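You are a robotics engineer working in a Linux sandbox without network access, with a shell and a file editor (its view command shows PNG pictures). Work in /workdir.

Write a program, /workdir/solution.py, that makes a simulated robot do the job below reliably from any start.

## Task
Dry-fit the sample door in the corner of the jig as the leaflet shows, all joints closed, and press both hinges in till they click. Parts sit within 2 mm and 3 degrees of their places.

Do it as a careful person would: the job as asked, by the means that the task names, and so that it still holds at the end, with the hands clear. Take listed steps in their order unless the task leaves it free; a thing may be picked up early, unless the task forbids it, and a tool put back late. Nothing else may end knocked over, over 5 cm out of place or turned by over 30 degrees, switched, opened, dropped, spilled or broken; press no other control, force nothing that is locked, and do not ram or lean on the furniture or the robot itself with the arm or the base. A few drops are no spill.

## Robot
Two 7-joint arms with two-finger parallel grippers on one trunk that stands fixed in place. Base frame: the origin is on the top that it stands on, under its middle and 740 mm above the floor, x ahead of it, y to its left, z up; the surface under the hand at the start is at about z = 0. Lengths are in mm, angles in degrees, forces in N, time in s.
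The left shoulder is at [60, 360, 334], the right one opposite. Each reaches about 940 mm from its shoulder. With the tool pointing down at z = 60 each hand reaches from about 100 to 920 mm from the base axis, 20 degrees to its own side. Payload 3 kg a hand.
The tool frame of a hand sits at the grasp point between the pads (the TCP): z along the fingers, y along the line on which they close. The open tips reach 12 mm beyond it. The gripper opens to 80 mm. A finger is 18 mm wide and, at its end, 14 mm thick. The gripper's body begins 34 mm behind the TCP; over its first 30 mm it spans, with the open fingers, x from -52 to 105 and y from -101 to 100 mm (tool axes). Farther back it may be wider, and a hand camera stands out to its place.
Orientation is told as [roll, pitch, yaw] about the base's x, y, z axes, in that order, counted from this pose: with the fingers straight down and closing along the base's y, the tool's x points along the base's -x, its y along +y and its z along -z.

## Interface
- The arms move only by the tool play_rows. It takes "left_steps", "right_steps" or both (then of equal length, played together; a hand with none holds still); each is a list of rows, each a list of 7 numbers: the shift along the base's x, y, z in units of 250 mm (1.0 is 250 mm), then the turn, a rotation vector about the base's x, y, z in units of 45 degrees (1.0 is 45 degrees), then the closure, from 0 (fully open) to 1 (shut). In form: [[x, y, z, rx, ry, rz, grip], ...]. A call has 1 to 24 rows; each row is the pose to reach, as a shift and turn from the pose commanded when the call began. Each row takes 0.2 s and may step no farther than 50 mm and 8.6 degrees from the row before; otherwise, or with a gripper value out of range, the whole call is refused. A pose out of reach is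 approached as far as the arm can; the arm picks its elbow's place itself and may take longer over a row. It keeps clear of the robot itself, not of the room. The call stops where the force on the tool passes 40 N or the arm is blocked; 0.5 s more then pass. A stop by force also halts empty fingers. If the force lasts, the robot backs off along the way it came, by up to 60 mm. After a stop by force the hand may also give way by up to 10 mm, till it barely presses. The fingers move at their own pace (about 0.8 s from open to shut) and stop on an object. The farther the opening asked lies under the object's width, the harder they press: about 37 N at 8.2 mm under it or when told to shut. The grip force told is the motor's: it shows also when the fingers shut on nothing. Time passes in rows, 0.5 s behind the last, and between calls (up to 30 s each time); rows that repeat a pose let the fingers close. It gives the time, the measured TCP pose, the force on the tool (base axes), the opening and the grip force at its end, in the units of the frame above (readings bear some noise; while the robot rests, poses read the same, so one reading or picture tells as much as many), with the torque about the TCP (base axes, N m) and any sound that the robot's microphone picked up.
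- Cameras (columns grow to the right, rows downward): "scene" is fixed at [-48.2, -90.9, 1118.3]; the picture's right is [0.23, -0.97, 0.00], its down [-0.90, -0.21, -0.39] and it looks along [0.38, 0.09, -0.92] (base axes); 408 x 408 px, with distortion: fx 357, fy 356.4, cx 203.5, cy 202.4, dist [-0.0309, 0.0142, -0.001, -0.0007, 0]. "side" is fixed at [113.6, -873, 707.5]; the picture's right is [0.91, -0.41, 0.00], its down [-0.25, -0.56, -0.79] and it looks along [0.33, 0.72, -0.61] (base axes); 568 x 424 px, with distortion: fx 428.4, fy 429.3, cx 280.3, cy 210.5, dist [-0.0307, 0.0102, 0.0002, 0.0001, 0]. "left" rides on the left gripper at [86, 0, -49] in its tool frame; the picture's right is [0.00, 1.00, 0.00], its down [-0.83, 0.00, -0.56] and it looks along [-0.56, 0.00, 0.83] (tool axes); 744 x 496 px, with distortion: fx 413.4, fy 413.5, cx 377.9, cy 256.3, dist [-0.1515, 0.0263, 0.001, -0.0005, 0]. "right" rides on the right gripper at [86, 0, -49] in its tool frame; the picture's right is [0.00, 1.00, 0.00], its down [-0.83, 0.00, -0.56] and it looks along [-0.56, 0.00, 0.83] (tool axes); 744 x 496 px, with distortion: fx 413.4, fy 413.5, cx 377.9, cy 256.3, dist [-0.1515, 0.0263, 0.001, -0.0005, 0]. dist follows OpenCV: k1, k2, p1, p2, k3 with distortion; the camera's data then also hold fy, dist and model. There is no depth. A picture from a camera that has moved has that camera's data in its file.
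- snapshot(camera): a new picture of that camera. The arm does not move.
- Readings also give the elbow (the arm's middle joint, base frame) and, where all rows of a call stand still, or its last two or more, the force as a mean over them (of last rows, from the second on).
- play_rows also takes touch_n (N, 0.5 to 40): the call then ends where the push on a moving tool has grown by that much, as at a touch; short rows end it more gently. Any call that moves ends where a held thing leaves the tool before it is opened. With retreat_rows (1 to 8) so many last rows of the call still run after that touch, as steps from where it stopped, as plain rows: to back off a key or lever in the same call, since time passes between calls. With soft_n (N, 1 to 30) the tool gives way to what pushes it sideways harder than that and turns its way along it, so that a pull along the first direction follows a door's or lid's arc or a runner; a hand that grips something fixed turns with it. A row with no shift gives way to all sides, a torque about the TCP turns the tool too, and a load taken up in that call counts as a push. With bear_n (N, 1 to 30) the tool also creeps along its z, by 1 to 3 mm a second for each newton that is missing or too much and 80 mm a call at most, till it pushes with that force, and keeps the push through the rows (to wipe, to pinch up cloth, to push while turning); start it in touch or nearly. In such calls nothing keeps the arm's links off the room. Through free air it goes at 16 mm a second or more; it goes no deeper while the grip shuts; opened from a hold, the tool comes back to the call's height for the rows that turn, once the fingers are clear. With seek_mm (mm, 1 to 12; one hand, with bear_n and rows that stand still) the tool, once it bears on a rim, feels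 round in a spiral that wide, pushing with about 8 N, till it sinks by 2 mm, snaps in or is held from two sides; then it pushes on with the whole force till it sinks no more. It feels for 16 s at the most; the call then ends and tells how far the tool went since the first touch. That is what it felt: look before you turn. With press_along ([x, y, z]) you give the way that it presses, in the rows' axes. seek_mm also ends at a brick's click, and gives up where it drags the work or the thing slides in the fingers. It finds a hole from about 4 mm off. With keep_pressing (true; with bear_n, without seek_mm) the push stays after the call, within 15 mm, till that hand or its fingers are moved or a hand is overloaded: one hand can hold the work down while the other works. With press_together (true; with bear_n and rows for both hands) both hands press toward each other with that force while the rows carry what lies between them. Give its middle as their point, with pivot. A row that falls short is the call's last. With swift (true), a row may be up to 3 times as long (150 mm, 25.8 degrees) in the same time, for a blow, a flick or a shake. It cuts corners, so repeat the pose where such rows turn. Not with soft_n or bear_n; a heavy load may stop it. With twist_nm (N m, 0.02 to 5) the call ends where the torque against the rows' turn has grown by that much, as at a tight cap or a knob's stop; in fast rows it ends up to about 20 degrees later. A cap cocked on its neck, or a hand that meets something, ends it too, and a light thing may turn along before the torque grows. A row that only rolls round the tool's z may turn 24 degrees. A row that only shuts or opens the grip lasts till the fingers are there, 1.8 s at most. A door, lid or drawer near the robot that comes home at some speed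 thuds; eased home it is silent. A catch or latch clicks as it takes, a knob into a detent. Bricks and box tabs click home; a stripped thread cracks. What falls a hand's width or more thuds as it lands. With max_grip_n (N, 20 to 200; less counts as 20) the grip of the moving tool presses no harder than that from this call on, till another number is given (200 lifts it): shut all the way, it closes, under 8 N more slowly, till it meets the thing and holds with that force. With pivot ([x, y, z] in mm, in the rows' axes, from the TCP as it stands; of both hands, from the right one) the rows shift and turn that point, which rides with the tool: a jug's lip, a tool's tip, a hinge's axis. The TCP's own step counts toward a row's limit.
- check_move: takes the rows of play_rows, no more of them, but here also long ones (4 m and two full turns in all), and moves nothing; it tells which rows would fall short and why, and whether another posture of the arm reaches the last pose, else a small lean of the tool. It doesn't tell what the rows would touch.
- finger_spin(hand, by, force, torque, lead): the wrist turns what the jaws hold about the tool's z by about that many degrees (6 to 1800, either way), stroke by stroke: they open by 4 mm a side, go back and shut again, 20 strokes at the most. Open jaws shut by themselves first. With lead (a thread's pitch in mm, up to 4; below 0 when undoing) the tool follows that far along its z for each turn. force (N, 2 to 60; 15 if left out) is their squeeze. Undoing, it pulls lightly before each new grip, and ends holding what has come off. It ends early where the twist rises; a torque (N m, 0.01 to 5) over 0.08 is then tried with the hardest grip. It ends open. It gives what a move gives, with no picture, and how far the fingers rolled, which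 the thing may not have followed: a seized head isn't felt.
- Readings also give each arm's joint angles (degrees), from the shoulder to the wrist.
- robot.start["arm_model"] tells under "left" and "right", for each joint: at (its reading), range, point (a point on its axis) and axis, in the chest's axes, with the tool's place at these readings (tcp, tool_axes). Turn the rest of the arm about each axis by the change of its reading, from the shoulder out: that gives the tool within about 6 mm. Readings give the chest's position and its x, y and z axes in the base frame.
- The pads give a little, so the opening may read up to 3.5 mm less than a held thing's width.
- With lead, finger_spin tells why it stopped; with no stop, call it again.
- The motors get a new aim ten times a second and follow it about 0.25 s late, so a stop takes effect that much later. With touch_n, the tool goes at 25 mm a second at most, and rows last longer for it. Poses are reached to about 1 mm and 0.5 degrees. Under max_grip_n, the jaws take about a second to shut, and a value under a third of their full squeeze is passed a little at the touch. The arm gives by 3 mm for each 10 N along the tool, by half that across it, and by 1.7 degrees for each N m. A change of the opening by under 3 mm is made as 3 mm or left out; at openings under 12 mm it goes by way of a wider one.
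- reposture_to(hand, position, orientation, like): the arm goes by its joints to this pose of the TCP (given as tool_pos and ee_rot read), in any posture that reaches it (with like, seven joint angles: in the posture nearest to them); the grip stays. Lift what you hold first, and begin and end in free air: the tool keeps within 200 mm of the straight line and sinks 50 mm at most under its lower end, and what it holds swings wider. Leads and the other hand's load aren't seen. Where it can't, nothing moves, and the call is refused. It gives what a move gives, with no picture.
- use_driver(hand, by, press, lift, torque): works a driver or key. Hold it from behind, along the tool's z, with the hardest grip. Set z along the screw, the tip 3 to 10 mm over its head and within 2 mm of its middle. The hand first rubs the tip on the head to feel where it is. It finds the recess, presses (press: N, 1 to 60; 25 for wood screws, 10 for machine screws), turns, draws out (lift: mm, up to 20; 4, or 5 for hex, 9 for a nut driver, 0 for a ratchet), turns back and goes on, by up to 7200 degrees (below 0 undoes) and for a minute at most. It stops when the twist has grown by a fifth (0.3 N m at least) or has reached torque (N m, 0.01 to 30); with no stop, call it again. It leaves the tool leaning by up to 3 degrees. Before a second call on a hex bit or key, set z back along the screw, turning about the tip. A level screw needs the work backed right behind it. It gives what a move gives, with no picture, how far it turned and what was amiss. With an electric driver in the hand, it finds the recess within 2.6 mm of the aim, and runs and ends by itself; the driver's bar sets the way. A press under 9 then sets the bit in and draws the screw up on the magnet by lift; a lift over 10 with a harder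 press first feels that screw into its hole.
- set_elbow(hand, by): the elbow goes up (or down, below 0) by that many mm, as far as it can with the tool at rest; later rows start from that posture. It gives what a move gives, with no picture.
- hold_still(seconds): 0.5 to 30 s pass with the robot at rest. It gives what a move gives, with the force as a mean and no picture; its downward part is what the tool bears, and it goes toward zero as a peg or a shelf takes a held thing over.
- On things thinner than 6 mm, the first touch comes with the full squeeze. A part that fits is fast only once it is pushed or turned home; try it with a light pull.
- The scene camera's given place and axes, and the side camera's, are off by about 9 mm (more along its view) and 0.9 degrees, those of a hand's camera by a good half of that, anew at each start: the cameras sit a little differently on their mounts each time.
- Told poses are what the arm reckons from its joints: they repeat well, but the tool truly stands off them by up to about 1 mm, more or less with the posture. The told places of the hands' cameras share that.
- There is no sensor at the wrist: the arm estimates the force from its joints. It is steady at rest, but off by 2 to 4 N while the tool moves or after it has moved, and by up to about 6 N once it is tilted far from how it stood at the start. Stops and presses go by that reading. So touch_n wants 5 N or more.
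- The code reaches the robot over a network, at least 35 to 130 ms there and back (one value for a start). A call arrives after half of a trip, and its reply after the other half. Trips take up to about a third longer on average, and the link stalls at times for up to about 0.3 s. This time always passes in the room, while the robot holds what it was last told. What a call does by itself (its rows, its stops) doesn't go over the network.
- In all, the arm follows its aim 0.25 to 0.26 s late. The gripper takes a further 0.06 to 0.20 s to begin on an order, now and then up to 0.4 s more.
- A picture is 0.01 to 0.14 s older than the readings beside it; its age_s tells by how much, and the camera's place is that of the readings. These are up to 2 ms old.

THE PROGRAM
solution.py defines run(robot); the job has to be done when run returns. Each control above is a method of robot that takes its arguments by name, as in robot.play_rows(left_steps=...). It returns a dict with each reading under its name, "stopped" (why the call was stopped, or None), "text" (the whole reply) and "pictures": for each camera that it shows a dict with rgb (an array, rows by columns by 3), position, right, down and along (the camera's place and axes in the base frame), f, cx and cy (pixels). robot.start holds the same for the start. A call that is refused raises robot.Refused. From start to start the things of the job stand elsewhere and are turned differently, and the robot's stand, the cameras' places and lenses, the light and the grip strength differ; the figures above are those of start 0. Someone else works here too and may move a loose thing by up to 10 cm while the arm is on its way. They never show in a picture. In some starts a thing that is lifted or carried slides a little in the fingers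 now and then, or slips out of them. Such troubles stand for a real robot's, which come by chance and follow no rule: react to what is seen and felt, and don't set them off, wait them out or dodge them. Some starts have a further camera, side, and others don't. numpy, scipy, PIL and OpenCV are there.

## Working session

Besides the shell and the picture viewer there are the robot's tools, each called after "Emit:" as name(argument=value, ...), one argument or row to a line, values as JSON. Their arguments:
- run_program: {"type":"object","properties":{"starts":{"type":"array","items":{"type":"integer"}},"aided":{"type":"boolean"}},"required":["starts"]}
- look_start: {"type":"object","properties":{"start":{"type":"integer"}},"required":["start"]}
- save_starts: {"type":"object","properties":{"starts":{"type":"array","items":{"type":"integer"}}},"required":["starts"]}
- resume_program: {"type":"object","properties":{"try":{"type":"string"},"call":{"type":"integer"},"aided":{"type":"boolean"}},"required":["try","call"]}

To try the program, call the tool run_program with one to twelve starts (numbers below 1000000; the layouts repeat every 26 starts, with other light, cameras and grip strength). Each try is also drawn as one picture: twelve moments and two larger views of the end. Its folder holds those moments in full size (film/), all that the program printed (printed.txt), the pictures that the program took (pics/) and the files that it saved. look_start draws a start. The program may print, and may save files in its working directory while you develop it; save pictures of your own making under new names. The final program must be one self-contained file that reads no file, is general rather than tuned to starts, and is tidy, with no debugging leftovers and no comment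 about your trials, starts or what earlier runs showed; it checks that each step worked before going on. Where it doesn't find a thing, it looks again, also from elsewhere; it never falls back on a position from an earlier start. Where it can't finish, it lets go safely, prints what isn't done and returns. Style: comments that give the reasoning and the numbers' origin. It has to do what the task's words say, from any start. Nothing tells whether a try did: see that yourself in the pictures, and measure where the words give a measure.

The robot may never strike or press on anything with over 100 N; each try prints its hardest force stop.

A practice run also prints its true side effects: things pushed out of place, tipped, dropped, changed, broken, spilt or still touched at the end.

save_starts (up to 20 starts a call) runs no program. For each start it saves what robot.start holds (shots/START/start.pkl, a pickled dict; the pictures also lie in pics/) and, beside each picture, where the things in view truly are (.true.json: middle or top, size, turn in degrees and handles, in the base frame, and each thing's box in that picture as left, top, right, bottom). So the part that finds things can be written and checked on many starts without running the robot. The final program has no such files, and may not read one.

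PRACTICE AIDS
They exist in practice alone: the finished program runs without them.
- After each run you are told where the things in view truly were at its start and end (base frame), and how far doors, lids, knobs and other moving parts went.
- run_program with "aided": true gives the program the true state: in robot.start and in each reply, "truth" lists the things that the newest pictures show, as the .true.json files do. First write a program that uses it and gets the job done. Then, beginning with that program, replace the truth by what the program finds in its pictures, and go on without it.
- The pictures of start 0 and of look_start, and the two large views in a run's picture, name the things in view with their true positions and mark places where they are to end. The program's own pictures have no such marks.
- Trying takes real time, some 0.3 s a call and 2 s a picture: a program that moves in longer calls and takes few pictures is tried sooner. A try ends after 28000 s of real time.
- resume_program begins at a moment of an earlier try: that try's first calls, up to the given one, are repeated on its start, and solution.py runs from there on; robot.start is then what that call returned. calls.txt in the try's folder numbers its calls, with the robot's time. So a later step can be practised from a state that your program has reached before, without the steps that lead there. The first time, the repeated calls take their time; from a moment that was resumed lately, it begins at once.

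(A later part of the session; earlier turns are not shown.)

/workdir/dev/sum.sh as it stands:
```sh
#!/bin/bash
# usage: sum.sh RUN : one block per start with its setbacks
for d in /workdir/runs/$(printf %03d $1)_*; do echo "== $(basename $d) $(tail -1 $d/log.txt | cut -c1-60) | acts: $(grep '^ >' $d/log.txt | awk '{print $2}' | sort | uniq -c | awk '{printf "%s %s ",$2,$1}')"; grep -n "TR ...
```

Emit:
run_program(
  starts=[152,153,154,155,156,157,158,159,160,161,162,163],
)

```text
start 152: the program ran to its end; ended at 990 s after 618 calls; force stops 0; side effects: none; picture: runs/038_start152/film.png
truly, at the start (base frame, mm): bored stile middle [353.0, 350.0, 10.0], turned 1.0 degrees; door rail middle [228.0, 519.0, 10.0], turned -12.0 degrees; door rail middle [414.0, 513.0, 10.0], turned 9.0 degrees; plain stile middle [409.0, 425.0, 10.0], turned 0.0 degrees; beaded slat middle [191.0, -250.0, 15.0], turned -91.0 degrees; beaded slat middle [261.0, -254.0, 15.0], turned -93.0 degrees; beaded slat middle [331.0, -255.0, 15.0], turned -91.0 degrees; beaded slat middle [401.0, -259.0, 15.0], turned -93.0 degrees; cup hinge middle [611.0, -328.0, 9.0], turned 88.0 degrees; cup hinge middle [515.0, -188.0, 9.0], turned 116.0 degrees; leaflet middle [643.0, 101.0, 133.0], turned -90.0 degrees; palm sander middle [957.0, -247.0, 221.0], turned -130.0 degrees; sander pad middle [930.0, -280.0, 166.0], turned to -0.0 degrees (shut 0.0, open 360.0); toe kick clip middle [495.0, -471.0, 14.0], turned -96.0 degrees; leg mount middle [387.0, -472.0, 28.0], turned 0.0 degrees; slat rest middle [296.0, -254.0, 6.0], turned -92.0 degrees
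truly, at the end (base frame, mm): bored stile middle [472.0, 107.0, 22.0], turned -90.0 degrees; door rail middle [372.0, -17.0, 22.0], turned -180.0 degrees; door rail middle [372.0, 231.0, 22.0], turned 0.0 degrees; plain stile middle [272.0, 107.0, 22.0], turned 90.0 degrees; beaded slat middle [313.0, 106.0, 21.0], turned 90.0 degrees; beaded slat middle [353.0, 107.0, 21.0], turned 90.0 degrees; beaded slat middle [393.0, 108.0, 21.0], turned -90.0 degrees; beaded slat middle [433.0, 107.0, 21.0], turned -90.0 degrees; cup hinge middle [479.0, 197.0, 61.0], turned -90.0 degrees; cup hinge middle [479.0, 17.0, 61.0], turned -90.0 degrees; leg mount middle [387.0, -552.0, 28.0], turned 0.0 degrees; leg mount middle [273.0, -552.0, 28.0], turned 0.0 degrees; leg mount middle [387.0, -472.0, 28.0], turned 0.0 degrees; leg mount middle [273.0, -472.0, 28.0], turned 0.0 degrees; drilled board middle [330.0, -512.0, 10.0], turned -90.0 degrees; toe kick clip middle [495.0, -553.0, 14.0], turned -82.0 degrees
truly, parts that move: sander pad turns from 0 (shut) to 360 (open) degrees: -0 at the start, -0 to -0 on the way, -0 at the end; line laser switch turns from 0 (shut) to 50 (open) degrees: -0 at the start, -0 to -0 on the way, -0 at the end; palm sander switch turns from 0 (shut) to 50 (open) degrees: -0 at the start, -0 to -0 on the way, -0 at the end
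The door is closed and both hinges have clicked in.

start 153: the program ran to its end; ended at 93 s after 59 calls; force stops 0; side effects: none; picture: runs/038_start153/film.png
truly, at the start (base frame, mm): bored stile middle [334.0, 758.0, 10.0], turned 1.0 degrees; door rail middle [175.0, 858.0, 10.0], turned 10.0 degrees; door rail middle [507.0, 951.0, 10.0], turned 0.0 degrees; plain stile middle [432.0, 848.0, 10.0], turned 1.0 degrees; beaded slat middle [206.0, 145.0, 15.0], turned -74.0 degrees; beaded slat middle [274.0, 162.0, 15.0], turned -75.0 degrees; beaded slat middle [341.0, 182.0, 15.0], turned -74.0 degrees; beaded slat middle [409.0, 199.0, 15.0], turned -75.0 degrees; cup hinge middle [521.0, 45.0, 9.0], turned -164.0 degrees; cup hinge middle [608.0, 184.0, 9.0], turned -98.0 degrees; leg mount middle [387.0, -72.0, 28.0], turned 0.0 degrees; toe kick clip middle [495.0, -71.0, 14.0], turned -96.0 degrees; leg mount middle [387.0, -152.0, 28.0], turned 0.0 degrees; toe kick clip middle [495.0, -153.0, 14.0], turned -82.0 degrees; drilled board middle [330.0, -112.0, 10.0], turned -90.0 degrees; leg mount middle [273.0, -72.0, 28.0], turned 0.0 degrees
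truly, at the end (base frame, mm): bored stile middle [334.0, 758.0, 10.0], turned 1.0 degrees; door rail middle [175.0, 858.0, 10.0], turned 10.0 degrees; door rail middle [507.0, 951.0, 10.0], turned 0.0 degrees; plain stile middle [432.0, 848.0, 10.0], turned 1.0 degrees; beaded slat middle [206.0, 145.0, 15.0], turned -74.0 degrees; beaded slat middle [274.0, 162.0, 15.0], turned -75.0 degrees; beaded slat middle [341.0, 182.0, 15.0], turned -74.0 degrees; beaded slat middle [409.0, 199.0, 15.0], turned -75.0 degrees; cup hinge middle [521.0, 45.0, 9.0], turned -164.0 degrees; cup hinge middle [608.0, 184.0, 9.0], turned -98.0 degrees; cabinet floor panel middle [370.0, -380.0, 10.0], turned -90.0 degrees
truly, parts that move: palm sander switch turns from 0 (shut) to 50 (open) degrees: -0 at the start, -0 to -0 on the way, -0 at the end; sander pad turns from 0 (shut) to 360 (open) degrees: -0 at the start, -0 to -0 on the way, -0 at the end
Stopped: neither hand camera could be calibrated.
Not done: bored stile, first rail, slat 1, slat 2, slat 3, slat 4, second rail, plain stile, first hinge, second hinge, a last look that shows all joints closed

start 154: the program ran to its end; ended at 1116 s after 783 calls; force stops 0; side effects: none; picture: runs/038_start154/film.png
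truly, at the start (base frame, mm): bored stile middle [361.0, 247.0, 10.0], turned 1.0 degrees; door rail middle [293.0, 412.0, 10.0], turned 2.0 degrees; door rail middle [477.0, 409.0, 10.0], turned -1.0 degrees; plain stile middle [382.0, 326.0, 10.0], turned 0.0 degrees; beaded slat middle [275.0, -354.0, 15.0], turned -94.0 degrees; beaded slat middle [345.0, -362.0, 15.0], turned -95.0 degrees; beaded slat middle [415.0, -365.0, 15.0], turned -94.0 degrees; beaded slat middle [485.0, -372.0, 15.0], turned -95.0 degrees; cup hinge middle [683.0, -300.0, 9.0], turned 47.0 degrees; cup hinge middle [622.0, -467.0, 9.0], turned -36.0 degrees; leaflet middle [645.0, -6.0, 133.0], turned -89.0 degrees; slat rest middle [380.0, -362.0, 6.0], turned -94.0 degrees; line laser switch middle [915.0, 40.0, 273.0], turned to -0.0 degrees (shut 0.0, open 50.0); leg mount middle [387.0, -572.0, 28.0], turned 0.0 degrees; toe kick clip middle [495.0, -571.0, 14.0], turned -96.0 degrees; line laser middle [920.0, 35.0, 211.0], turned -90.0 degrees
truly, at the end (base frame, mm): bored stile middle [472.0, 7.0, 22.0], turned -90.0 degrees; door rail middle [372.0, -118.0, 22.0], turned 180.0 degrees; door rail middle [372.0, 131.0, 22.0], turned 0.0 degrees; plain stile middle [272.0, 7.0, 22.0], turned 90.0 degrees; beaded slat middle [312.0, 8.0, 21.0], turned 90.0 degrees; beaded slat middle [352.0, 7.0, 21.0], turned -90.0 degrees; beaded slat middle [392.0, 7.0, 21.0], turned -90.0 degrees; beaded slat middle [432.0, 7.0, 21.0], turned -90.0 degrees; cup hinge middle [479.0, -83.0, 61.0], turned -90.0 degrees; cup hinge middle [479.0, 97.0, 61.0], turned -90.0 degrees; leg mount middle [273.0, -572.0, 28.0], turned 0.0 degrees; leg mount middle [387.0, -572.0, 28.0], turned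 0.0 degrees; leg mount middle [273.0, -652.0, 28.0], turned 0.0 degrees; leg mount middle [387.0, -652.0, 28.0], turned 0.0 degrees; drilled board middle [330.0, -612.0, 10.0], turned -90.0 degrees; toe kick clip middle [495.0, -571.0, 14.0], turned -96.0 degrees
truly, parts that move: line laser switch turns from 0 (shut) to 50 (open) degrees: -0 at the start, -0 to -0 on the way, -0 at the end; moisture meter power button slides from 0 (shut) to 3 (open) mm: -0 at the start, -0 to -0 on the way, -0 at the end; palm sander switch turns from 0 (shut) to 50 (open) degrees: -0 at the start, -0 to -0 on the way, -0 at the end; laser measure read button slides from 0 (shut) to 3 (open) mm: -0 at the start, -0 to -0 on the way, -0 at the end; sander pad turns from 0 (shut) to 360 (open) degrees: -0 at the start, -0 to -0 on the way, -0 at the end
The door is closed and both hinges have clicked in.

start 155: the program ran to its end; ended at 1049 s after 710 calls; force stops 0; side effects: none; picture: runs/038_start155/film.png
truly, at the start (base frame, mm): bored stile middle [373.0, 340.0, 10.0], turned -3.0 degrees; door rail middle [262.0, 521.0, 10.0], turned 180.0 degrees; door rail middle [570.0, 535.0, 10.0], turned 3.0 degrees; plain stile middle [430.0, 432.0, 10.0], turned 2.0 degrees; beaded slat middle [188.0, -264.0, 15.0], turned -74.0 degrees; beaded slat middle [256.0, -247.0, 15.0], turned -75.0 degrees; beaded slat middle [323.0, -227.0, 15.0], turned -74.0 degrees; beaded slat middle [392.0, -210.0, 15.0], turned -75.0 degrees; cup hinge middle [598.0, -343.0, 9.0], turned 107.0 degrees; cup hinge middle [676.0, -203.0, 9.0], turned -103.0 degrees; leaflet middle [650.0, 111.0, 133.0], turned -89.0 degrees; palm sander switch middle [898.0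, -318.0, 223.0], turned to -0.0 degrees (shut 0.0, open 50.0); battery pack middle [930.0, -280.0, 297.0], turned -130.0 degrees; toe kick clip middle [495.0, -471.0, 14.0], turned -96.0 degrees; palm sander middle [957.0, -247.0, 221.0], turned -130.0 degrees; sander pad middle [930.0, -280.0, 166.0], turned to -0.0 degrees (shut 0.0, open 360.0)
truly, at the end (base frame, mm): bored stile middle [472.0, 106.0, 22.0], turned -90.0 degrees; door rail middle [372.0, -17.0, 22.0], turned 180.0 degrees; door rail middle [372.0, 231.0, 22.0], turned 0.0 degrees; plain stile middle [272.0, 107.0, 22.0], turned 90.0 degrees; beaded slat middle [312.0, 107.0, 21.0], turned 90.0 degrees; beaded slat middle [353.0, 108.0, 21.0], turned 90.0 degrees; beaded slat middle [394.0, 107.0, 21.0], turned -90.0 degrees; beaded slat middle [434.0, 107.0, 21.0], turned -90.0 degrees; cup hinge middle [479.0, 196.0, 61.0], turned -90.0 degrees; cup hinge middle [479.0, 16.0, 61.0], turned -90.0 degrees; leg mount middle [387.0, -552.0, 28.0], turned 0.0 degrees; leg mount middle [273.0, -552.0, 28.0], turned 0.0 degrees; leg mount middle [387.0, -472.0, 28.0], turned 0.0 degrees; leg mount middle [273.0, -472.0, 28.0], turned 0.0 degrees; drilled board middle [330.0, -512.0, 10.0], turned -90.0 degrees; toe kick clip middle [495.0, -553.0, 14.0], turned -82.0 degrees
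truly, parts that move: palm sander switch turns from 0 (shut) to 50 (open) degrees: -0 at the start, -0 to -0 on the way, -0 at the end; sander pad turns from 0 (shut) to 360 (open) degrees: -0 at the start, -0 to -0 on the way, -0 at the end; line laser switch turns from 0 (shut) to 50 (open) degrees: -0 at the start, -0 to -0 on the way, -0 at the end; moisture meter power button slides from 0 (shut) to 3 (open) mm: -0 at the start, -0 to -0 on the way, -0 at the end; laser measure read button slides from 0 (shut) to 3 (open) mm: -0 at the start, -0 to -0 on the way, -0 at the end
The door is closed and both hinges have clicked in.

start 156: the program ran to its end; ended at 1006 s after 694 calls; force stops 0; side effects: none; picture: runs/038_start156/film.png
truly, at the start (base frame, mm): bored stile middle [335.0, 184.0, 10.0], turned -1.0 degrees; door rail middle [240.0, 395.0, 10.0], turned -6.0 degrees; door rail middle [460.0, 382.0, 10.0], turned 0.0 degrees; plain stile middle [380.0, 303.0, 10.0], turned 0.0 degrees; beaded slat middle [265.0, -380.0, 15.0], turned -92.0 degrees; beaded slat middle [335.0, -385.0, 15.0], turned -93.0 degrees; beaded slat middle [405.0, -386.0, 15.0], turned -92.0 degrees; beaded slat middle [475.0, -391.0, 15.0], turned -93.0 degrees; cup hinge middle [623.0, -334.0, 9.0], turned -67.0 degrees; cup hinge middle [601.0, -446.0, 9.0], turned 142.0 degrees; leaflet middle [642.0, -49.0, 133.0], turned -90.0 degrees; slat rest middle [370.0, -384.0, 6.0], turned -93.0 degrees; line laser switch middle [915.0, -10.0, 273.0], turned to -0.0 degrees (shut 0.0, open 50.0); line laser middle [920.0, -15.0, 211.0], turned -90.0 degrees; toe kick clip middle [495.0, -621.0, 14.0], turned -96.0 degrees; leg mount middle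 [387.0, -622.0, 28.0], turned 0.0 degrees
truly, at the end (base frame, mm): bored stile middle [473.0, -43.0, 22.0], turned -90.0 degrees; door rail middle [373.0, -166.0, 22.0], turned -180.0 degrees; door rail middle [372.0, 81.0, 22.0], turned 0.0 degrees; plain stile middle [272.0, -43.0, 22.0], turned 90.0 degrees; beaded slat middle [314.0, -43.0, 21.0], turned 90.0 degrees; beaded slat middle [354.0, -42.0, 21.0], turned -90.0 degrees; beaded slat middle [394.0, -42.0, 21.0], turned 90.0 degrees; beaded slat middle [434.0, -43.0, 21.0], turned -90.0 degrees; cup hinge middle [479.0, -133.0, 61.0], turned -90.0 degrees; cup hinge middle [479.0, 47.0, 61.0], turned -90.0 degrees; leg mount middle [273.0, -622.0, 28.0], turned 0.0 degrees; leg mount middle [387.0, -622.0, 28.0], turned 0.0 degrees; leg mount middle [273.0, -702.0, 28.0], turned 0.0 degrees; leg mount middle [387.0, -702.0, 28.0], turned 0.0 degrees; drilled board middle [330.0, -662.0, 10.0], turned -90.0 degrees; toe kick clip middle [495.0, -621.0, 14.0], turned -96.0 degrees
truly, parts that move: line laser switch turns from 0 (shut) to 50 (open) degrees: -0 at the start, -0 to -0 on the way, -0 at the end; palm sander switch turns from 0 (shut) to 50 (open) degrees: -0 at the start, -0 to -0 on the way, -0 at the end; moisture meter power button slides from 0 (shut) to 3 (open) mm: -0 at the start, -0 to -0 on the way, -0 at the end; sander pad turns from 0 (shut) to 360 (open) degrees: -0 at the start, -0 to -0 on the way, -0 at the end; laser measure read button slides from 0 (shut) to 3 (open) mm: -0 at the start, -0 to -0 on the way, -0 at the end
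The door is closed and both hinges have clicked in.

start 157: the program ran to its end; ended at 990 s after 657 calls; force stops 0; side effects: none; picture: runs/038_start157/film.png
truly, at the start (base frame, mm): bored stile middle [265.0, 252.0, 10.0], turned 7.0 degrees; door rail middle [310.0, 450.0, 10.0], turned 2.0 degrees; door rail middle [548.0, 436.0, 10.0], turned -7.0 degrees; plain stile middle [346.0, 347.0, 10.0], turned -1.0 degrees; beaded slat middle [216.0, -302.0, 15.0], turned -114.0 degrees; beaded slat middle [279.0, -333.0, 15.0], turned -115.0 degrees; beaded slat middle [343.0, -360.0, 15.0], turned -114.0 degrees; beaded slat middle [406.0, -391.0, 15.0], turned -115.0 degrees; cup hinge middle [556.0, -323.0, 9.0], turned 32.0 degrees; cup hinge middle [563.0, -476.0, 9.0], turned 108.0 degrees; leaflet middle [641.0, -24.0, 133.0], turned -93.0 degrees; line laser switch middle [915.0, 40.0, 273.0], turned to -0.0 degrees (shut 0.0, open 50.0); line laser middle [920.0, 35.0, 211.0], turned -90.0 degrees; slat rest middle [311.0, -346.0, 6.0], turned -114.0 degrees; moisture meter power button middle [895.0, -70.0, 191.0], slid to -0.0 (shut 0.0, open 3.0); toe kick clip middle [495.0, -571.0, 14.0], turned -96.0 degrees
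truly, at the end (base frame, mm): bored stile middle [472.0, 7.0, 22.0], turned -90.0 degrees; door rail middle [372.0, -116.0, 22.0], turned 180.0 degrees; door rail middle [372.0, 131.0, 22.0], turned 0.0 degrees; plain stile middle [272.0, 7.0, 22.0], turned 90.0 degrees; beaded slat middle [313.0, 8.0, 21.0], turned 90.0 degrees; beaded slat middle [353.0, 7.0, 21.0], turned -90.0 degrees; beaded slat middle [393.0, 7.0, 21.0], turned -90.0 degrees; beaded slat middle [433.0, 7.0, 21.0], turned -90.0 degrees; cup hinge middle [479.0, -83.0, 61.0], turned -90.0 degrees; cup hinge middle [479.0, 97.0, 61.0], turned -90.0 degrees; leg mount middle [273.0, -572.0, 28.0], turned 0.0 degrees; leg mount middle [387.0, -572.0, 28.0], turned 0.0 degrees; leg mount middle [273.0, -652.0, 28.0], turned 0.0 degrees; leg mount middle [387.0, -652.0, 28.0], turned 0.0 degrees; drilled board middle [330.0, -612.0, 10.0], turned -90.0 degrees; toe kick clip middle [495.0, -571.0, 14.0], turned -96.0 degrees
truly, parts that move: line laser switch turns from 0 (shut) to 50 (open) degrees: -0 at the start, -0 to -0 on the way, -0 at the end; moisture meter power button slides from 0 (shut) to 3 (open) mm: -0 at the start, -0 to -0 on the way, -0 at the end; palm sander switch turns from 0 (shut) to 50 (open) degrees: -0 at the start, -0 to -0 on the way, -0 at the end; laser measure read button slides from 0 (shut) to 3 (open) mm: -0 at the start, -0 to -0 on the way, -0 at the end
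The door is closed and both hinges have clicked in.

start 158: the program ran to its end; ended at 996 s after 678 calls; force stops 0; side effects: none; picture: runs/038_start158/film.png
truly, at the start (base frame, mm): bored stile middle [360.0, 254.0, 10.0], turned -7.0 degrees; door rail middle [288.0, 431.0, 10.0], turned 3.0 degrees; door rail middle [564.0, 408.0, 10.0], turned 108.0 degrees; plain stile middle [332.0, 346.0, 10.0], turned -1.0 degrees; beaded slat middle [272.0, -328.0, 15.0], turned -88.0 degrees; beaded slat middle [342.0, -328.0, 15.0], turned -89.0 degrees; beaded slat middle [412.0, -324.0, 15.0], turned -88.0 degrees; beaded slat middle [482.0, -324.0, 15.0], turned -89.0 degrees; cup hinge middle [632.0, -293.0, 9.0], turned -148.0 degrees; cup hinge middle [643.0, -467.0, 9.0], turned 57.0 degrees; leaflet middle [654.0, 3.0, 133.0], turned -90.0 degrees; slat rest middle [377.0, -325.0, 6.0], turned -88.0 degrees; palm sander switch middle [898.0, -418.0, 223.0], turned to -0.0 degrees (shut 0.0, open 50.0); battery pack middle [930.0, -380.0, 297.0], turned -130.0 degrees; line laser switch middle [915.0, 40.0, 273.0], turned to -0.0 degrees (shut 0.0, open 50.0); palm sander middle [957.0, -347.0, 221.0], turned -130.0 degrees
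truly, at the end (base frame, mm): bored stile middle [472.0, 6.0, 22.0], turned -90.0 degrees; door rail middle [372.0, -117.0, 22.0], turned 180.0 degrees; door rail middle [372.0, 131.0, 22.0], turned 0.0 degrees; plain stile middle [272.0, 7.0, 22.0], turned 90.0 degrees; beaded slat middle [312.0, 6.0, 21.0], turned 90.0 degrees; beaded slat middle [353.0, 7.0, 21.0], turned -89.0 degrees; beaded slat middle [393.0, 6.0, 21.0], turned -89.0 degrees; beaded slat middle [433.0, 6.0, 21.0], turned -89.0 degrees; cup hinge middle [479.0, -84.0, 61.0], turned -90.0 degrees; cup hinge middle [479.0, 96.0, 61.0], turned -90.0 degrees; leg mount middle [387.0, -572.0, 28.0], turned 0.0 degrees; leg mount middle [273.0, -572.0, 28.0], turned 0.0 degrees; leg mount middle [387.0, -652.0, 28.0], turned 0.0 degrees; leg mount middle [273.0, -652.0, 28.0], turned 0.0 degrees; drilled board middle [330.0, -612.0, 10.0], turned -90.0 degrees; toe kick clip middle [495.0, -571.0, 14.0], turned -96.0 degrees
truly, parts that move: palm sander switch turns from 0 (shut) to 50 (open) degrees: -0 at the start, -0 to -0 on the way, -0 at the end; line laser switch turns from 0 (shut) to 50 (open) degrees: -0 at the start, -0 to -0 on the way, -0 at the end; sander pad turns from 0 (shut) to 360 (open) degrees: -0 at the start, -0 to -0 on the way, -0 at the end; moisture meter power button slides from 0 (shut) to 3 (open) mm: -0 at the start, -0 to -0 on the way, -0 at the end; laser measure read button slides from 0 (shut) to 3 (open) mm: -0 at the start, -0 to -0 on the way, -0 at the end
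The door is closed and both hinges have clicked in.

start 159: the program ran to its end; ended at 1102 s after 716 calls; force stops 0; side effects: none; picture: runs/038_start159/film.png
truly, at the start (base frame, mm): bored stile middle [356.0, 350.0, 10.0], turned -1.0 degrees; door rail middle [286.0, 544.0, 10.0], turned 4.0 degrees; door rail middle [498.0, 540.0, 10.0], turned -2.0 degrees; plain stile middle [367.0, 447.0, 10.0], turned -3.0 degrees; beaded slat middle [198.0, -204.0, 15.0], turned -106.0 degrees; beaded slat middle [265.0, -225.0, 15.0], turned -107.0 degrees; beaded slat middle [333.0, -243.0, 15.0], turned -106.0 degrees; beaded slat middle [399.0, -264.0, 15.0], turned -107.0 degrees; cup hinge middle [514.0, -256.0, 9.0], turned -44.0 degrees; cup hinge middle [687.0, -136.0, 9.0], turned -104.0 degrees; leaflet middle [642.0, 150.0, 133.0], turned -90.0 degrees; battery pack middle [930.0, -280.0, 297.0], turned -130.0 degrees; palm sander middle [957.0, -247.0, 221.0], turned -130.0 degrees; sander pad middle [930.0, -280.0, 166.0], turned to -0.0 degrees (shut 0.0, open 360.0); laser measure middle [980.0, -70.0, 173.0], turned 0.0 degrees; slat rest middle [299.0, -233.0, 6.0], turned -106.0 degrees
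truly, at the end (base frame, mm): bored stile middle [472.0, 106.0, 22.0], turned -90.0 degrees; door rail middle [372.0, -17.0, 22.0], turned -180.0 degrees; door rail middle [372.0, 231.0, 22.0], turned 0.0 degrees; plain stile middle [272.0, 107.0, 22.0], turned 90.0 degrees; beaded slat middle [312.0, 106.0, 21.0], turned 91.0 degrees; beaded slat middle [353.0, 108.0, 21.0], turned -89.0 degrees; beaded slat middle [393.0, 108.0, 21.0], turned -89.0 degrees; beaded slat middle [433.0, 107.0, 21.0], turned -89.0 degrees; cup hinge middle [479.0, 196.0, 61.0], turned -90.0 degrees; cup hinge middle [479.0, 16.0, 61.0], turned -90.0 degrees; leg mount middle [387.0, -552.0, 28.0], turned 0.0 degrees; leg mount middle [273.0, -552.0, 28.0], turned 0.0 degrees; leg mount middle [387.0, -472.0, 28.0], turned 0.0 degrees; leg mount middle [273.0, -472.0, 28.0], turned 0.0 degrees; drilled board middle [330.0, -512.0, 10.0], turned -90.0 degrees; toe kick clip middle [495.0, -553.0, 14.0], turned -82.0 degrees
truly, parts that move: sander pad turns from 0 (shut) to 360 (open) degrees: -0 at the start, -0 to -0 on the way, -0 at the end
The door is closed and both hinges have clicked in.

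start 160: the program ran to its end; ended at 1003 s after 672 calls; force stops 0; side effects: none; picture: runs/038_start160/film.png
truly, at the start (base frame, mm): bored stile middle [332.0, 349.0, 10.0], turned 4.0 degrees; door rail middle [146.0, 525.0, 10.0], turned 21.0 degrees; door rail middle [492.0, 548.0, 10.0], turned 3.0 degrees; plain stile middle [404.0, 439.0, 10.0], turned -2.0 degrees; beaded slat middle [198.0, -263.0, 15.0], turned -73.0 degrees; beaded slat middle [266.0, -245.0, 15.0], turned -74.0 degrees; beaded slat middle [332.0, -223.0, 15.0], turned -73.0 degrees; beaded slat middle [400.0, -205.0, 15.0], turned -74.0 degrees; cup hinge middle [507.0, -369.0, 9.0], turned -75.0 degrees; cup hinge middle [579.0, -194.0, 9.0], turned -65.0 degrees; leaflet middle [647.0, 95.0, 133.0], turned -90.0 degrees; palm sander switch middle [898.0, -318.0, 223.0], turned to -0.0 degrees (shut 0.0, open 50.0); battery pack middle [930.0, -280.0, 297.0], turned -130.0 degrees; palm sander middle [957.0, -247.0, 221.0], turned -130.0 degrees; sander pad middle [930.0, -280.0, 166.0], turned to -0.0 degrees (shut 0.0, open 360.0); bench driver middle [937.0, -470.0, 299.0], turned 0.0 degrees
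truly, at the end (base frame, mm): bored stile middle [472.0, 107.0, 22.0], turned -90.0 degrees; door rail middle [372.0, -17.0, 22.0], turned 180.0 degrees; door rail middle [372.0, 231.0, 22.0], turned 0.0 degrees; plain stile middle [272.0, 107.0, 22.0], turned 90.0 degrees; beaded slat middle [312.0, 106.0, 21.0], turned 90.0 degrees; beaded slat middle [352.0, 108.0, 21.0], turned 90.0 degrees; beaded slat middle [393.0, 106.0, 21.0], turned -90.0 degrees; beaded slat middle [433.0, 106.0, 21.0], turned -90.0 degrees; cup hinge middle [479.0, 197.0, 61.0], turned -90.0 degrees; cup hinge middle [479.0, 17.0, 61.0], turned -90.0 degrees; leg mount middle [387.0, -552.0, 28.0], turned 0.0 degrees; leg mount middle [273.0, -552.0, 28.0], turned 0.0 degrees; leg mount middle [387.0, -472.0, 28.0], turned 0.0 degrees; leg mount middle [273.0, -472.0, 28.0], turned 0.0 degrees; drilled board middle [330.0, -512.0, 10.0], turned -90.0 degrees; toe kick clip middle [495.0, -553.0, 14.0], turned -82.0 degrees
truly, parts that move: palm sander switch turns from 0 (shut) to 50 (open) degrees: -0 at the start, -0 to -0 on the way, -0 at the end; sander pad turns from 0 (shut) to 360 (open) degrees: -0 at the start, -0 to -0 on the way, -0 at the end; line laser switch turns from 0 (shut) to 50 (open) degrees: -0 at the start, -0 to -0 on the way, -0 at the end; moisture meter power button slides from 0 (shut) to 3 (open) mm: -0 at the start, -0 to -0 on the way, -0 at the end
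The door is closed and both hinges have clicked in.

start 161: the program ran to its end; ended at 2036 s after 1120 calls; force stops 0; side effects: none; picture: runs/038_start161/film.png
truly, at the start (base frame, mm): bored stile middle [363.0, 244.0, 10.0], turned -4.0 degrees; door rail middle [302.0, 442.0, 10.0], turned -5.0 degrees; door rail middle [534.0, 430.0, 10.0], turned 0.0 degrees; plain stile middle [394.0, 341.0, 10.0], turned -5.0 degrees; beaded slat middle [268.0, -346.0, 15.0], turned -98.0 degrees; beaded slat middle [337.0, -358.0, 15.0], turned -99.0 degrees; beaded slat middle [407.0, -366.0, 15.0], turned -98.0 degrees; beaded slat middle [476.0, -378.0, 15.0], turned -99.0 degrees; cup hinge middle [594.0, -413.0, 9.0], turned -54.0 degrees; cup hinge middle [628.0, -285.0, 9.0], turned 151.0 degrees; leaflet middle [642.0, -10.0, 133.0], turned -91.0 degrees; slat rest middle [372.0, -361.0, 6.0], turned -98.0 degrees; toe kick clip middle [495.0, -571.0, 14.0], turned -96.0 degrees; leg mount middle [387.0, -572.0, 28.0], turned 0.0 degrees; line laser switch middle [915.0, 40.0, 273.0], turned to -0.0 degrees (shut 0.0, open 50.0); toe kick clip middle [495.0, -652.0, 14.0], turned -82.0 degrees
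truly, at the end (base frame, mm): bored stile middle [472.0, 7.0, 22.0], turned -90.0 degrees; door rail middle [373.0, -117.0, 22.0], turned -180.0 degrees; door rail middle [372.0, 131.0, 22.0], turned 0.0 degrees; plain stile middle [272.0, 7.0, 22.0], turned 90.0 degrees; beaded slat middle [313.0, 8.0, 21.0], turned 90.0 degrees; beaded slat middle [353.0, 7.0, 21.0], turned -90.0 degrees; beaded slat middle [393.0, 7.0, 21.0], turned -90.0 degrees; beaded slat middle [433.0, 7.0, 21.0], turned -90.0 degrees; cup hinge middle [479.0, 97.0, 61.0], turned -90.0 degrees; cup hinge middle [479.0, -83.0, 61.0], turned -90.0 degrees; leg mount middle [273.0, -572.0, 28.0], turned 0.0 degrees; leg mount middle [387.0, -572.0, 28.0], turned 0.0 degrees; leg mount middle [273.0, -652.0, 28.0], turned 0.0 degrees; leg mount middle [387.0, -652.0, 28.0], turned 0.0 degrees; drilled board middle [330.0, -612.0, 10.0], turned -90.0 degrees; toe kick clip middle [495.0, -571.0, 14.0], turned -96.0 degrees
truly, parts that move: line laser switch turns from 0 (shut) to 50 (open) degrees: -0 at the start, -0 to -0 on the way, -0 at the end; moisture meter power button slides from 0 (shut) to 3 (open) mm: -0 at the start, -0 to -0 on the way, -0 at the end; palm sander switch turns from 0 (shut) to 50 (open) degrees: -0 at the start, -0 to -0 on the way, -0 at the end; laser measure read button slides from 0 (shut) to 3 (open) mm: -0 at the start, -0 to -0 on the way, -0 at the end; sander pad turns from 0 (shut) to 360 (open) degrees: -0 at the start, -0 to -0 on the way, -0 at the end
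The door is closed and both hinges have clicked in.

start 162: the program ran to its end; ended at 1084 s after 770 calls; force stops 0; side effects: none; picture: runs/038_start162/film.png
truly, at the start (base frame, mm): bored stile middle [383.0, 346.0, 10.0], turned 0.0 degrees; door rail middle [303.0, 555.0, 10.0], turned 0.0 degrees; door rail middle [552.0, 469.0, 10.0], turned -5.0 degrees; plain stile middle [300.0, 449.0, 10.0], turned 2.0 degrees; beaded slat middle [229.0, -258.0, 15.0], turned -90.0 degrees; beaded slat middle [299.0, -261.0, 15.0], turned -92.0 degrees; beaded slat middle [369.0, -261.0, 15.0], turned -90.0 degrees; beaded slat middle [439.0, -264.0, 15.0], turned -92.0 degrees; cup hinge middle [535.0, -327.0, 9.0], turned -136.0 degrees; cup hinge middle [645.0, -206.0, 9.0], turned 31.0 degrees; leaflet middle [654.0, 103.0, 133.0], turned -90.0 degrees; palm sander switch middle [899.0, -317.0, 223.0], turned to -0.0 degrees (shut 0.0, open 50.0); slat rest middle [334.0, -260.0, 6.0], turned -91.0 degrees; line laser switch middle [915.0, 140.0, 273.0], turned to -0.0 degrees (shut 0.0, open 50.0); battery pack middle [930.0, -280.0, 297.0], turned -130.0 degrees; line laser middle [920.0, 135.0, 211.0], turned -90.0 degrees
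truly, at the end (base frame, mm): bored stile middle [472.0, 107.0, 22.0], turned -90.0 degrees; door rail middle [372.0, -18.0, 22.0], turned 180.0 degrees; door rail middle [372.0, 231.0, 22.0], turned 0.0 degrees; plain stile middle [272.0, 107.0, 22.0], turned 90.0 degrees; beaded slat middle [312.0, 106.0, 21.0], turned 90.0 degrees; beaded slat middle [352.0, 108.0, 21.0], turned -90.0 degrees; beaded slat middle [393.0, 108.0, 21.0], turned -90.0 degrees; beaded slat middle [433.0, 107.0, 21.0], turned -90.0 degrees; cup hinge middle [479.0, 197.0, 61.0], turned -90.0 degrees; cup hinge middle [479.0, 17.0, 61.0], turned -90.0 degrees; leg mount middle [387.0, -552.0, 28.0], turned 0.0 degrees; leg mount middle [273.0, -552.0, 28.0], turned 0.0 degrees; leg mount middle [387.0, -472.0, 28.0], turned 0.0 degrees; leg mount middle [273.0, -472.0, 28.0], turned 0.0 degrees; drilled board middle [330.0, -512.0, 10.0], turned -90.0 degrees; toe kick clip middle [495.0, -552.0, 14.0], turned -82.0 degrees
truly, parts that move: palm sander switch turns from 0 (shut) to 50 (open) degrees: -0 at the start, -0 to -0 on the way, -0 at the end; line laser switch turns from 0 (shut) to 50 (open) degrees: -0 at the start, -0 to -0 on the way, -0 at the end; sander pad turns from 0 (shut) to 360 (open) degrees: -0 at the start, -0 to -0 on the way, -0 at the end; moisture meter power button slides from 0 (shut) to 3 (open) mm: -0 at the start, -0 to -0 on the way, -0 at the end
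The door is closed and both hinges have clicked in.

start 163: the program ran to its end; ended at 1085 s after 697 calls; force stops 0; side effects: none; picture: runs/038_start163/film.png
truly, at the start (base frame, mm): bored stile middle [345.0, 334.0, 10.0], turned 1.0 degrees; door rail middle [304.0, 532.0, 10.0], turned -11.0 degrees; door rail middle [507.0, 539.0, 10.0], turned -7.0 degrees; plain stile middle [456.0, 439.0, 10.0], turned 2.0 degrees; beaded slat middle [151.0, -222.0, 15.0], turned -85.0 degrees; beaded slat middle [221.0, -218.0, 15.0], turned -86.0 degrees; beaded slat middle [291.0, -210.0, 15.0], turned -85.0 degrees; beaded slat middle [361.0, -206.0, 15.0], turned -86.0 degrees; cup hinge middle [609.0, -187.0, 9.0], turned -53.0 degrees; cup hinge middle [463.0, -221.0, 9.0], turned -43.0 degrees; leaflet middle [648.0, 121.0, 133.0], turned -90.0 degrees; moisture meter power button middle [895.0, 30.0, 191.0], slid to -0.0 (shut 0.0, open 3.0); moisture meter middle [926.0, 30.0, 174.0], turned 0.0 degrees; laser measure read button middle [960.0, -70.0, 189.0], slid to -0.0 (shut 0.0, open 3.0); slat rest middle [256.0, -213.0, 6.0], turned -85.0 degrees; line laser switch middle [915.0, 140.0, 273.0], turned to -0.0 degrees (shut 0.0, open 50.0)
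truly, at the end (base frame, mm): bored stile middle [472.0, 106.0, 22.0], turned -90.0 degrees; door rail middle [372.0, -17.0, 22.0], turned -180.0 degrees; door rail middle [372.0, 231.0, 22.0], turned 0.0 degrees; plain stile middle [272.0, 107.0, 22.0], turned 90.0 degrees; beaded slat middle [312.0, 106.0, 21.0], turned 90.0 degrees; beaded slat middle [353.0, 107.0, 21.0], turned 91.0 degrees; beaded slat middle [393.0, 108.0, 21.0], turned -90.0 degrees; beaded slat middle [433.0, 106.0, 21.0], turned -90.0 degrees; cup hinge middle [479.0, 16.0, 61.0], turned -90.0 degrees; cup hinge middle [479.0, 196.0, 61.0], turned -90.0 degrees; leg mount middle [273.0, -552.0, 28.0], turned 0.0 degrees; leg mount middle [387.0, -552.0, 28.0], turned 0.0 degrees; leg mount middle [273.0, -472.0, 28.0], turned 0.0 degrees; leg mount middle [387.0, -472.0, 28.0], turned 0.0 degrees; drilled board middle [330.0, -512.0, 10.0], turned -90.0 degrees; toe kick clip middle [495.0, -553.0, 14.0], turned -82.0 degrees
truly, parts that move: moisture meter power button slides from 0 (shut) to 3 (open) mm: -0 at the start, -0 to -0 on the way, -0 at the end; laser measure read button slides from 0 (shut) to 3 (open) mm: -0 at the start, -0 to -0 on the way, -0 at the end; line laser switch turns from 0 (shut) to 50 (open) degrees: -0 at the start, -0 to -0 on the way, -0 at the end; sander pad turns from 0 (shut) to 360 (open) degrees: -0 at the start, -0 to -0 on the way, -0 at the end
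The door is closed and both hinges have clicked in.
```

```bash
cd /workdir; cut -c1-200 runs/038_start153/log.txt | head -40; ls runs/038_start153/*.pkl | wc -l; dev/sum.sh 38 5 | cut -c1-200; for n in $(seq 0 25); do [ -s /tmp/dry$n.txt ] && (tail -1 /tmp/dry$n.txt | cut -c1-32; grep -c '!!' /tmp/dry$n.txt) | tr '\n' ' '; done; echo; cat /tmp/dry23.txt | cut -c1-700
```

```text
  TROUBLE no arm reaches there
  TROUBLE no arm reaches there
  TROUBLE no arm reaches there
  TROUBLE no arm reaches there
  TROUBLE no arm reaches there
  TROUBLE no arm reaches there
  TROUBLE neither hand camera could be calibrated
Stopped: neither hand camera could be calibrated.
Not done: bored stile, first rail, slat 1, slat 2, slat 3, slat 4, second rail, plain stile, first hinge, second hinge, a last look that shows all joints closed
10
== 038_start152 The door is closed and both hinges have clicked in. | acts: lay 8 press_in 2 push 4 slide 4 stage 2 stand_up 2 
t985 REVIEW (-0.4 0.5 -0.1) (-0.0 -0.0 -0.0) (0.0 0.0 0.0) (0.0 0.0 0.0) (0.0 0.0 0.0) (0.0 0.0 0.0) (0.0 0.3 0.0) (-0.1 0.1 0.0)
== 038_start153 Not done: bored stile, first rail, slat 1, slat 2, slat 3, s | acts: 
1:  TROUBLE no arm reaches there
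2:  TROUBLE no arm reaches there
3:  TROUBLE no arm reaches there
4:  TROUBLE no arm reaches there
5:  TROUBLE no arm reaches there
== 038_start154 The door is closed and both hinges have clicked in. | acts: lay 10 press_in 2 push 5 search 3 slide 10 stage 2 stand_up 2 
54:  TROUBLE the left arm was stopped: stopped (left hand): the held thing left the tool; the commanded pose i
74:  TROUBLE the left hand was stopped near [ 178. -253.   65.]: stopped in row 4 (left hand): the held thing 
t1111 REVIEW (-0.7 0.5 -0.1) (0.0 0.1 0.0) (0.0 0.0 0.0) (0.0 0.0 0.0) (0.0 0.0 0.0) (0.0 0.0 0.0) (0.0 1.4 -0.1) (-0.0 0.4 -0.0)
== 038_start155 The door is closed and both hinges have clicked in. | acts: lay 8 press_in 2 push 5 search 1 slide 5 stage 2 stand_up 2 
67:  TROUBLE the second rail has jammed
130:  TROUBLE no arm reaches there
t1044 REVIEW (-0.6 1.1 0.1) (0.0 0.6 0.2) (0.0 0.0 0.0) (0.0 0.0 0.0) (0.0 0.0 0.0) (0.0 0.0 0.0) (-0.0 0.5 -0.1) (0.1 1.0 0.1)
== 038_start156 The door is closed and both hinges have clicked in. | acts: lay 10 press_in 2 push 4 search 2 slide 6 stage 2 stand_up 2 
19:  TROUBLE the right hand was stopped near [167. -75. 127.]: stopped in row 9 (right hand): the held thing l
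79:  TROUBLE the left hand was stopped near [ 123. -193.   84.]: stopped in row 6 (left hand): the held thing 
t1001 REVIEW (-0.8 0.0 0.1) (-0.0 -0.4 0.0) (0.0 0.0 0.0) (0.0 0.0 0.0) (0.0 0.0 0.0) (0.0 0.0 0.0) (0.0 -0.5 -0.0) (-0.1 -0.1 0.1)
== 038_start157 The door is closed and both hinges have clicked in. | acts: lay 8 press_in 2 push 4 search 2 slide 5 stage 3 stand_up 2 
19:  TROUBLE the right arm was stopped: stopped (right hand): the held thing left the tool; the commanded pose
83:  TROUBLE the right hand was stopped near [-79. 629.  74.]: stopped in row 6 (right hand): the held thing l
t984 REVIEW (-0.6 0.5 -0.1) (-0.0 -0.2 -0.0) (0.0 0.0 0.0) (0.0 0.0 0.0) (0.0 0.0 0.0) (0.0 0.0 0.0) (0.0 -0.2 -0.0) (-0.2 0.1 0.0)
== 038_start158 The door is closed and both hinges have clicked in. | acts: lay 8 press_in 2 push 4 slide 8 stage 2 stand_up 2 
t991 REVIEW (-0.8 1.0 -0.1) (0.0 -0.3 -0.1) (0.0 0.0 0.0) (0.0 0.0 0.0) (0.0 0.0 0.0) (0.0 0.0 0.0) (0.0 0.8 -0.0) (-0.4 -0.0 -0.0)
== 038_start159 The door is closed and both hinges have clicked in. | acts: drag 1 lay 12 press_in 2 push 6 search 1 slide 4 stage 2 stand_up 2 
17:  TROUBLE the fingers met something on their way down
23:  TROUBLE no arm reaches there
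29:  TROUBLE the bored stile had to be dragged out first
88:  TROUBLE the plain stile is not where it was
144:  TROUBLE no arm reaches there
t1097 REVIEW (-0.4 1.2 0.0) (-0.0 0.3 0.0) (0.0 0.0 0.0) (0.0 0.0 0.0) (0.0 0.0 0.0) (0.0 0.0 0.0) (0.0 0.3 -0.0) (-0.2 0.4 0.0)
== 038_start160 The door is closed and both hinges have clicked in. | acts: lay 8 press_in 2 push 7 slide 5 stage 2 stand_up 2 
118:  TROUBLE no arm reaches there
121:  TROUBLE no arm reaches there
t999 REVIEW (0.0 1.0 -0.1) (-0.0 0.9 -0.1) (0.0 0.0 0.0) (0.0 0.0 0.0) (0.0 0.0 0.0) (0.0 0.0 0.0) (0.0 0.5 0.0) (-0.1 0.8 -0.1)
== 038_start161 The door is closed and both hinges have clicked in. | acts: lay 8 press_in 2 push 4 search 11 slide 4 stage 6 stand_up 3 
72:  TROUBLE the right hand was stopped near [-81. 582.  75.]: stopped in row 6 (right hand): the held thing l
86:  TROUBLE the left arm was stopped: stopped (left hand): the held thing left the tool; the commanded pose i
94:  TROUBLE no arm reaches there
107:  TROUBLE a hinge is nowhere to be seen
151:  TROUBLE a hinge is nowhere to be seen
t2031 REVIEW (-0.8 0.2 0.3) (-0.0 -0.3 0.1) (0.0 0.0 0.0) (0.0 0.0 0.0) (0.0 0.0 0.0) (0.0 0.0 0.0) (0.0 0.8 -0.0) (0.2 0.4 0.0)
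== 038_start162 The door is closed and both hinges have clicked in. | acts: lay 8 press_in 2 push 4 slide 14 stage 2 stand_up 2 
t1080 REVIEW (-0.4 0.7 -0.0) (0.0 0.3 0.0) (0.0 0.0 0.0) (0.0 0.0 0.0) (0.0 0.0 0.0) (0.0 0.0 0.0) (-0.0 1.4 -0.1) (0.1 0.6 -0.0)
== 038_start163 The door is closed and both hinges have clicked in. | acts: lay 9 press_in 2 push 8 search 1 slide 4 stage 2 stand_up 2 
54:  TROUBLE the slat 4 has jammed
79:  TROUBLE the plain stile is not where it was
146:  TROUBLE no arm reaches there
149:  TROUBLE no arm reaches there
t1080 REVIEW (-0.4 1.0 0.0) (-0.0 0.0 -0.0) (0.0 0.0 0.0) (0.0 0.0 0.0) (0.0 0.0 0.0) (0.0 0.0 0.0) (0.0 0.6 -0.0) (-0.2 0.2 0.0)
0 [500. 110.] OK t801 cpu64 clo: 0 1 [500. 160.] OK t821 cpu70 clo: 0 2 [500. 160.] OK t803 cpu60 clo: 0 3 [500. 260.] OK t817 cpu83 clo: 0 4 [500. 260.] OK t824 cpu82 clo: 0 5 [500. 160.] OK t806 cpu78 clo: 0 6 [500. 260.] OK t824 cpu77 clo: 0 7 [500. 260.] OK t819 cpu72 clo: 0 8 [500. 260.] OK t786 cpu71 clo: 0 9 [450. 260.] FAIL no arm reache 0 10 [500. 210.] OK t847 cpu76 clo 0 11 [500. 260.] OK t819 cpu70 clo 0 12 [500. 160.] OK t801 cpu58 clo 0 13 [500. 260.] OK t799 cpu74 clo 0 14 [500. 260.] OK t797 cpu66 clo 0 15 [450. 210.] OK t818 cpu64 clo 0 16 [500. 260.] OK t804 cpu73 clo 0 17 [500. 260.] OK t803 cpu76 clo 0 18 [500. 160.] OK t819 cpu63 clo 0 19 [500. 160.] OK t822 cpu67 clo 0 20 [450. 260.] FAIL no arm reach 0 21 [500. 260.] OK t759 cpu67 clo 0 22 [500. 260.] OK t800 cpu59 clo 0 23 [500. 660.] FAIL neither hand 0 24 [500. 160.] OK t812 cpu68 clo 0 25 [500. 260.] OK t823 cpu64 clo 0 
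23 [500. 660.] FAIL neither hand camera could be calibrated t74 cpu0 close_view:NONE close_view:NONE close_view:NONE loo:r17 clo:r20 close_view:NONE loo:r17 clo:r20 close_view:NONE loo:r17 clo:r20 close_view:NONE <neither hand camera could be calibrated>
```

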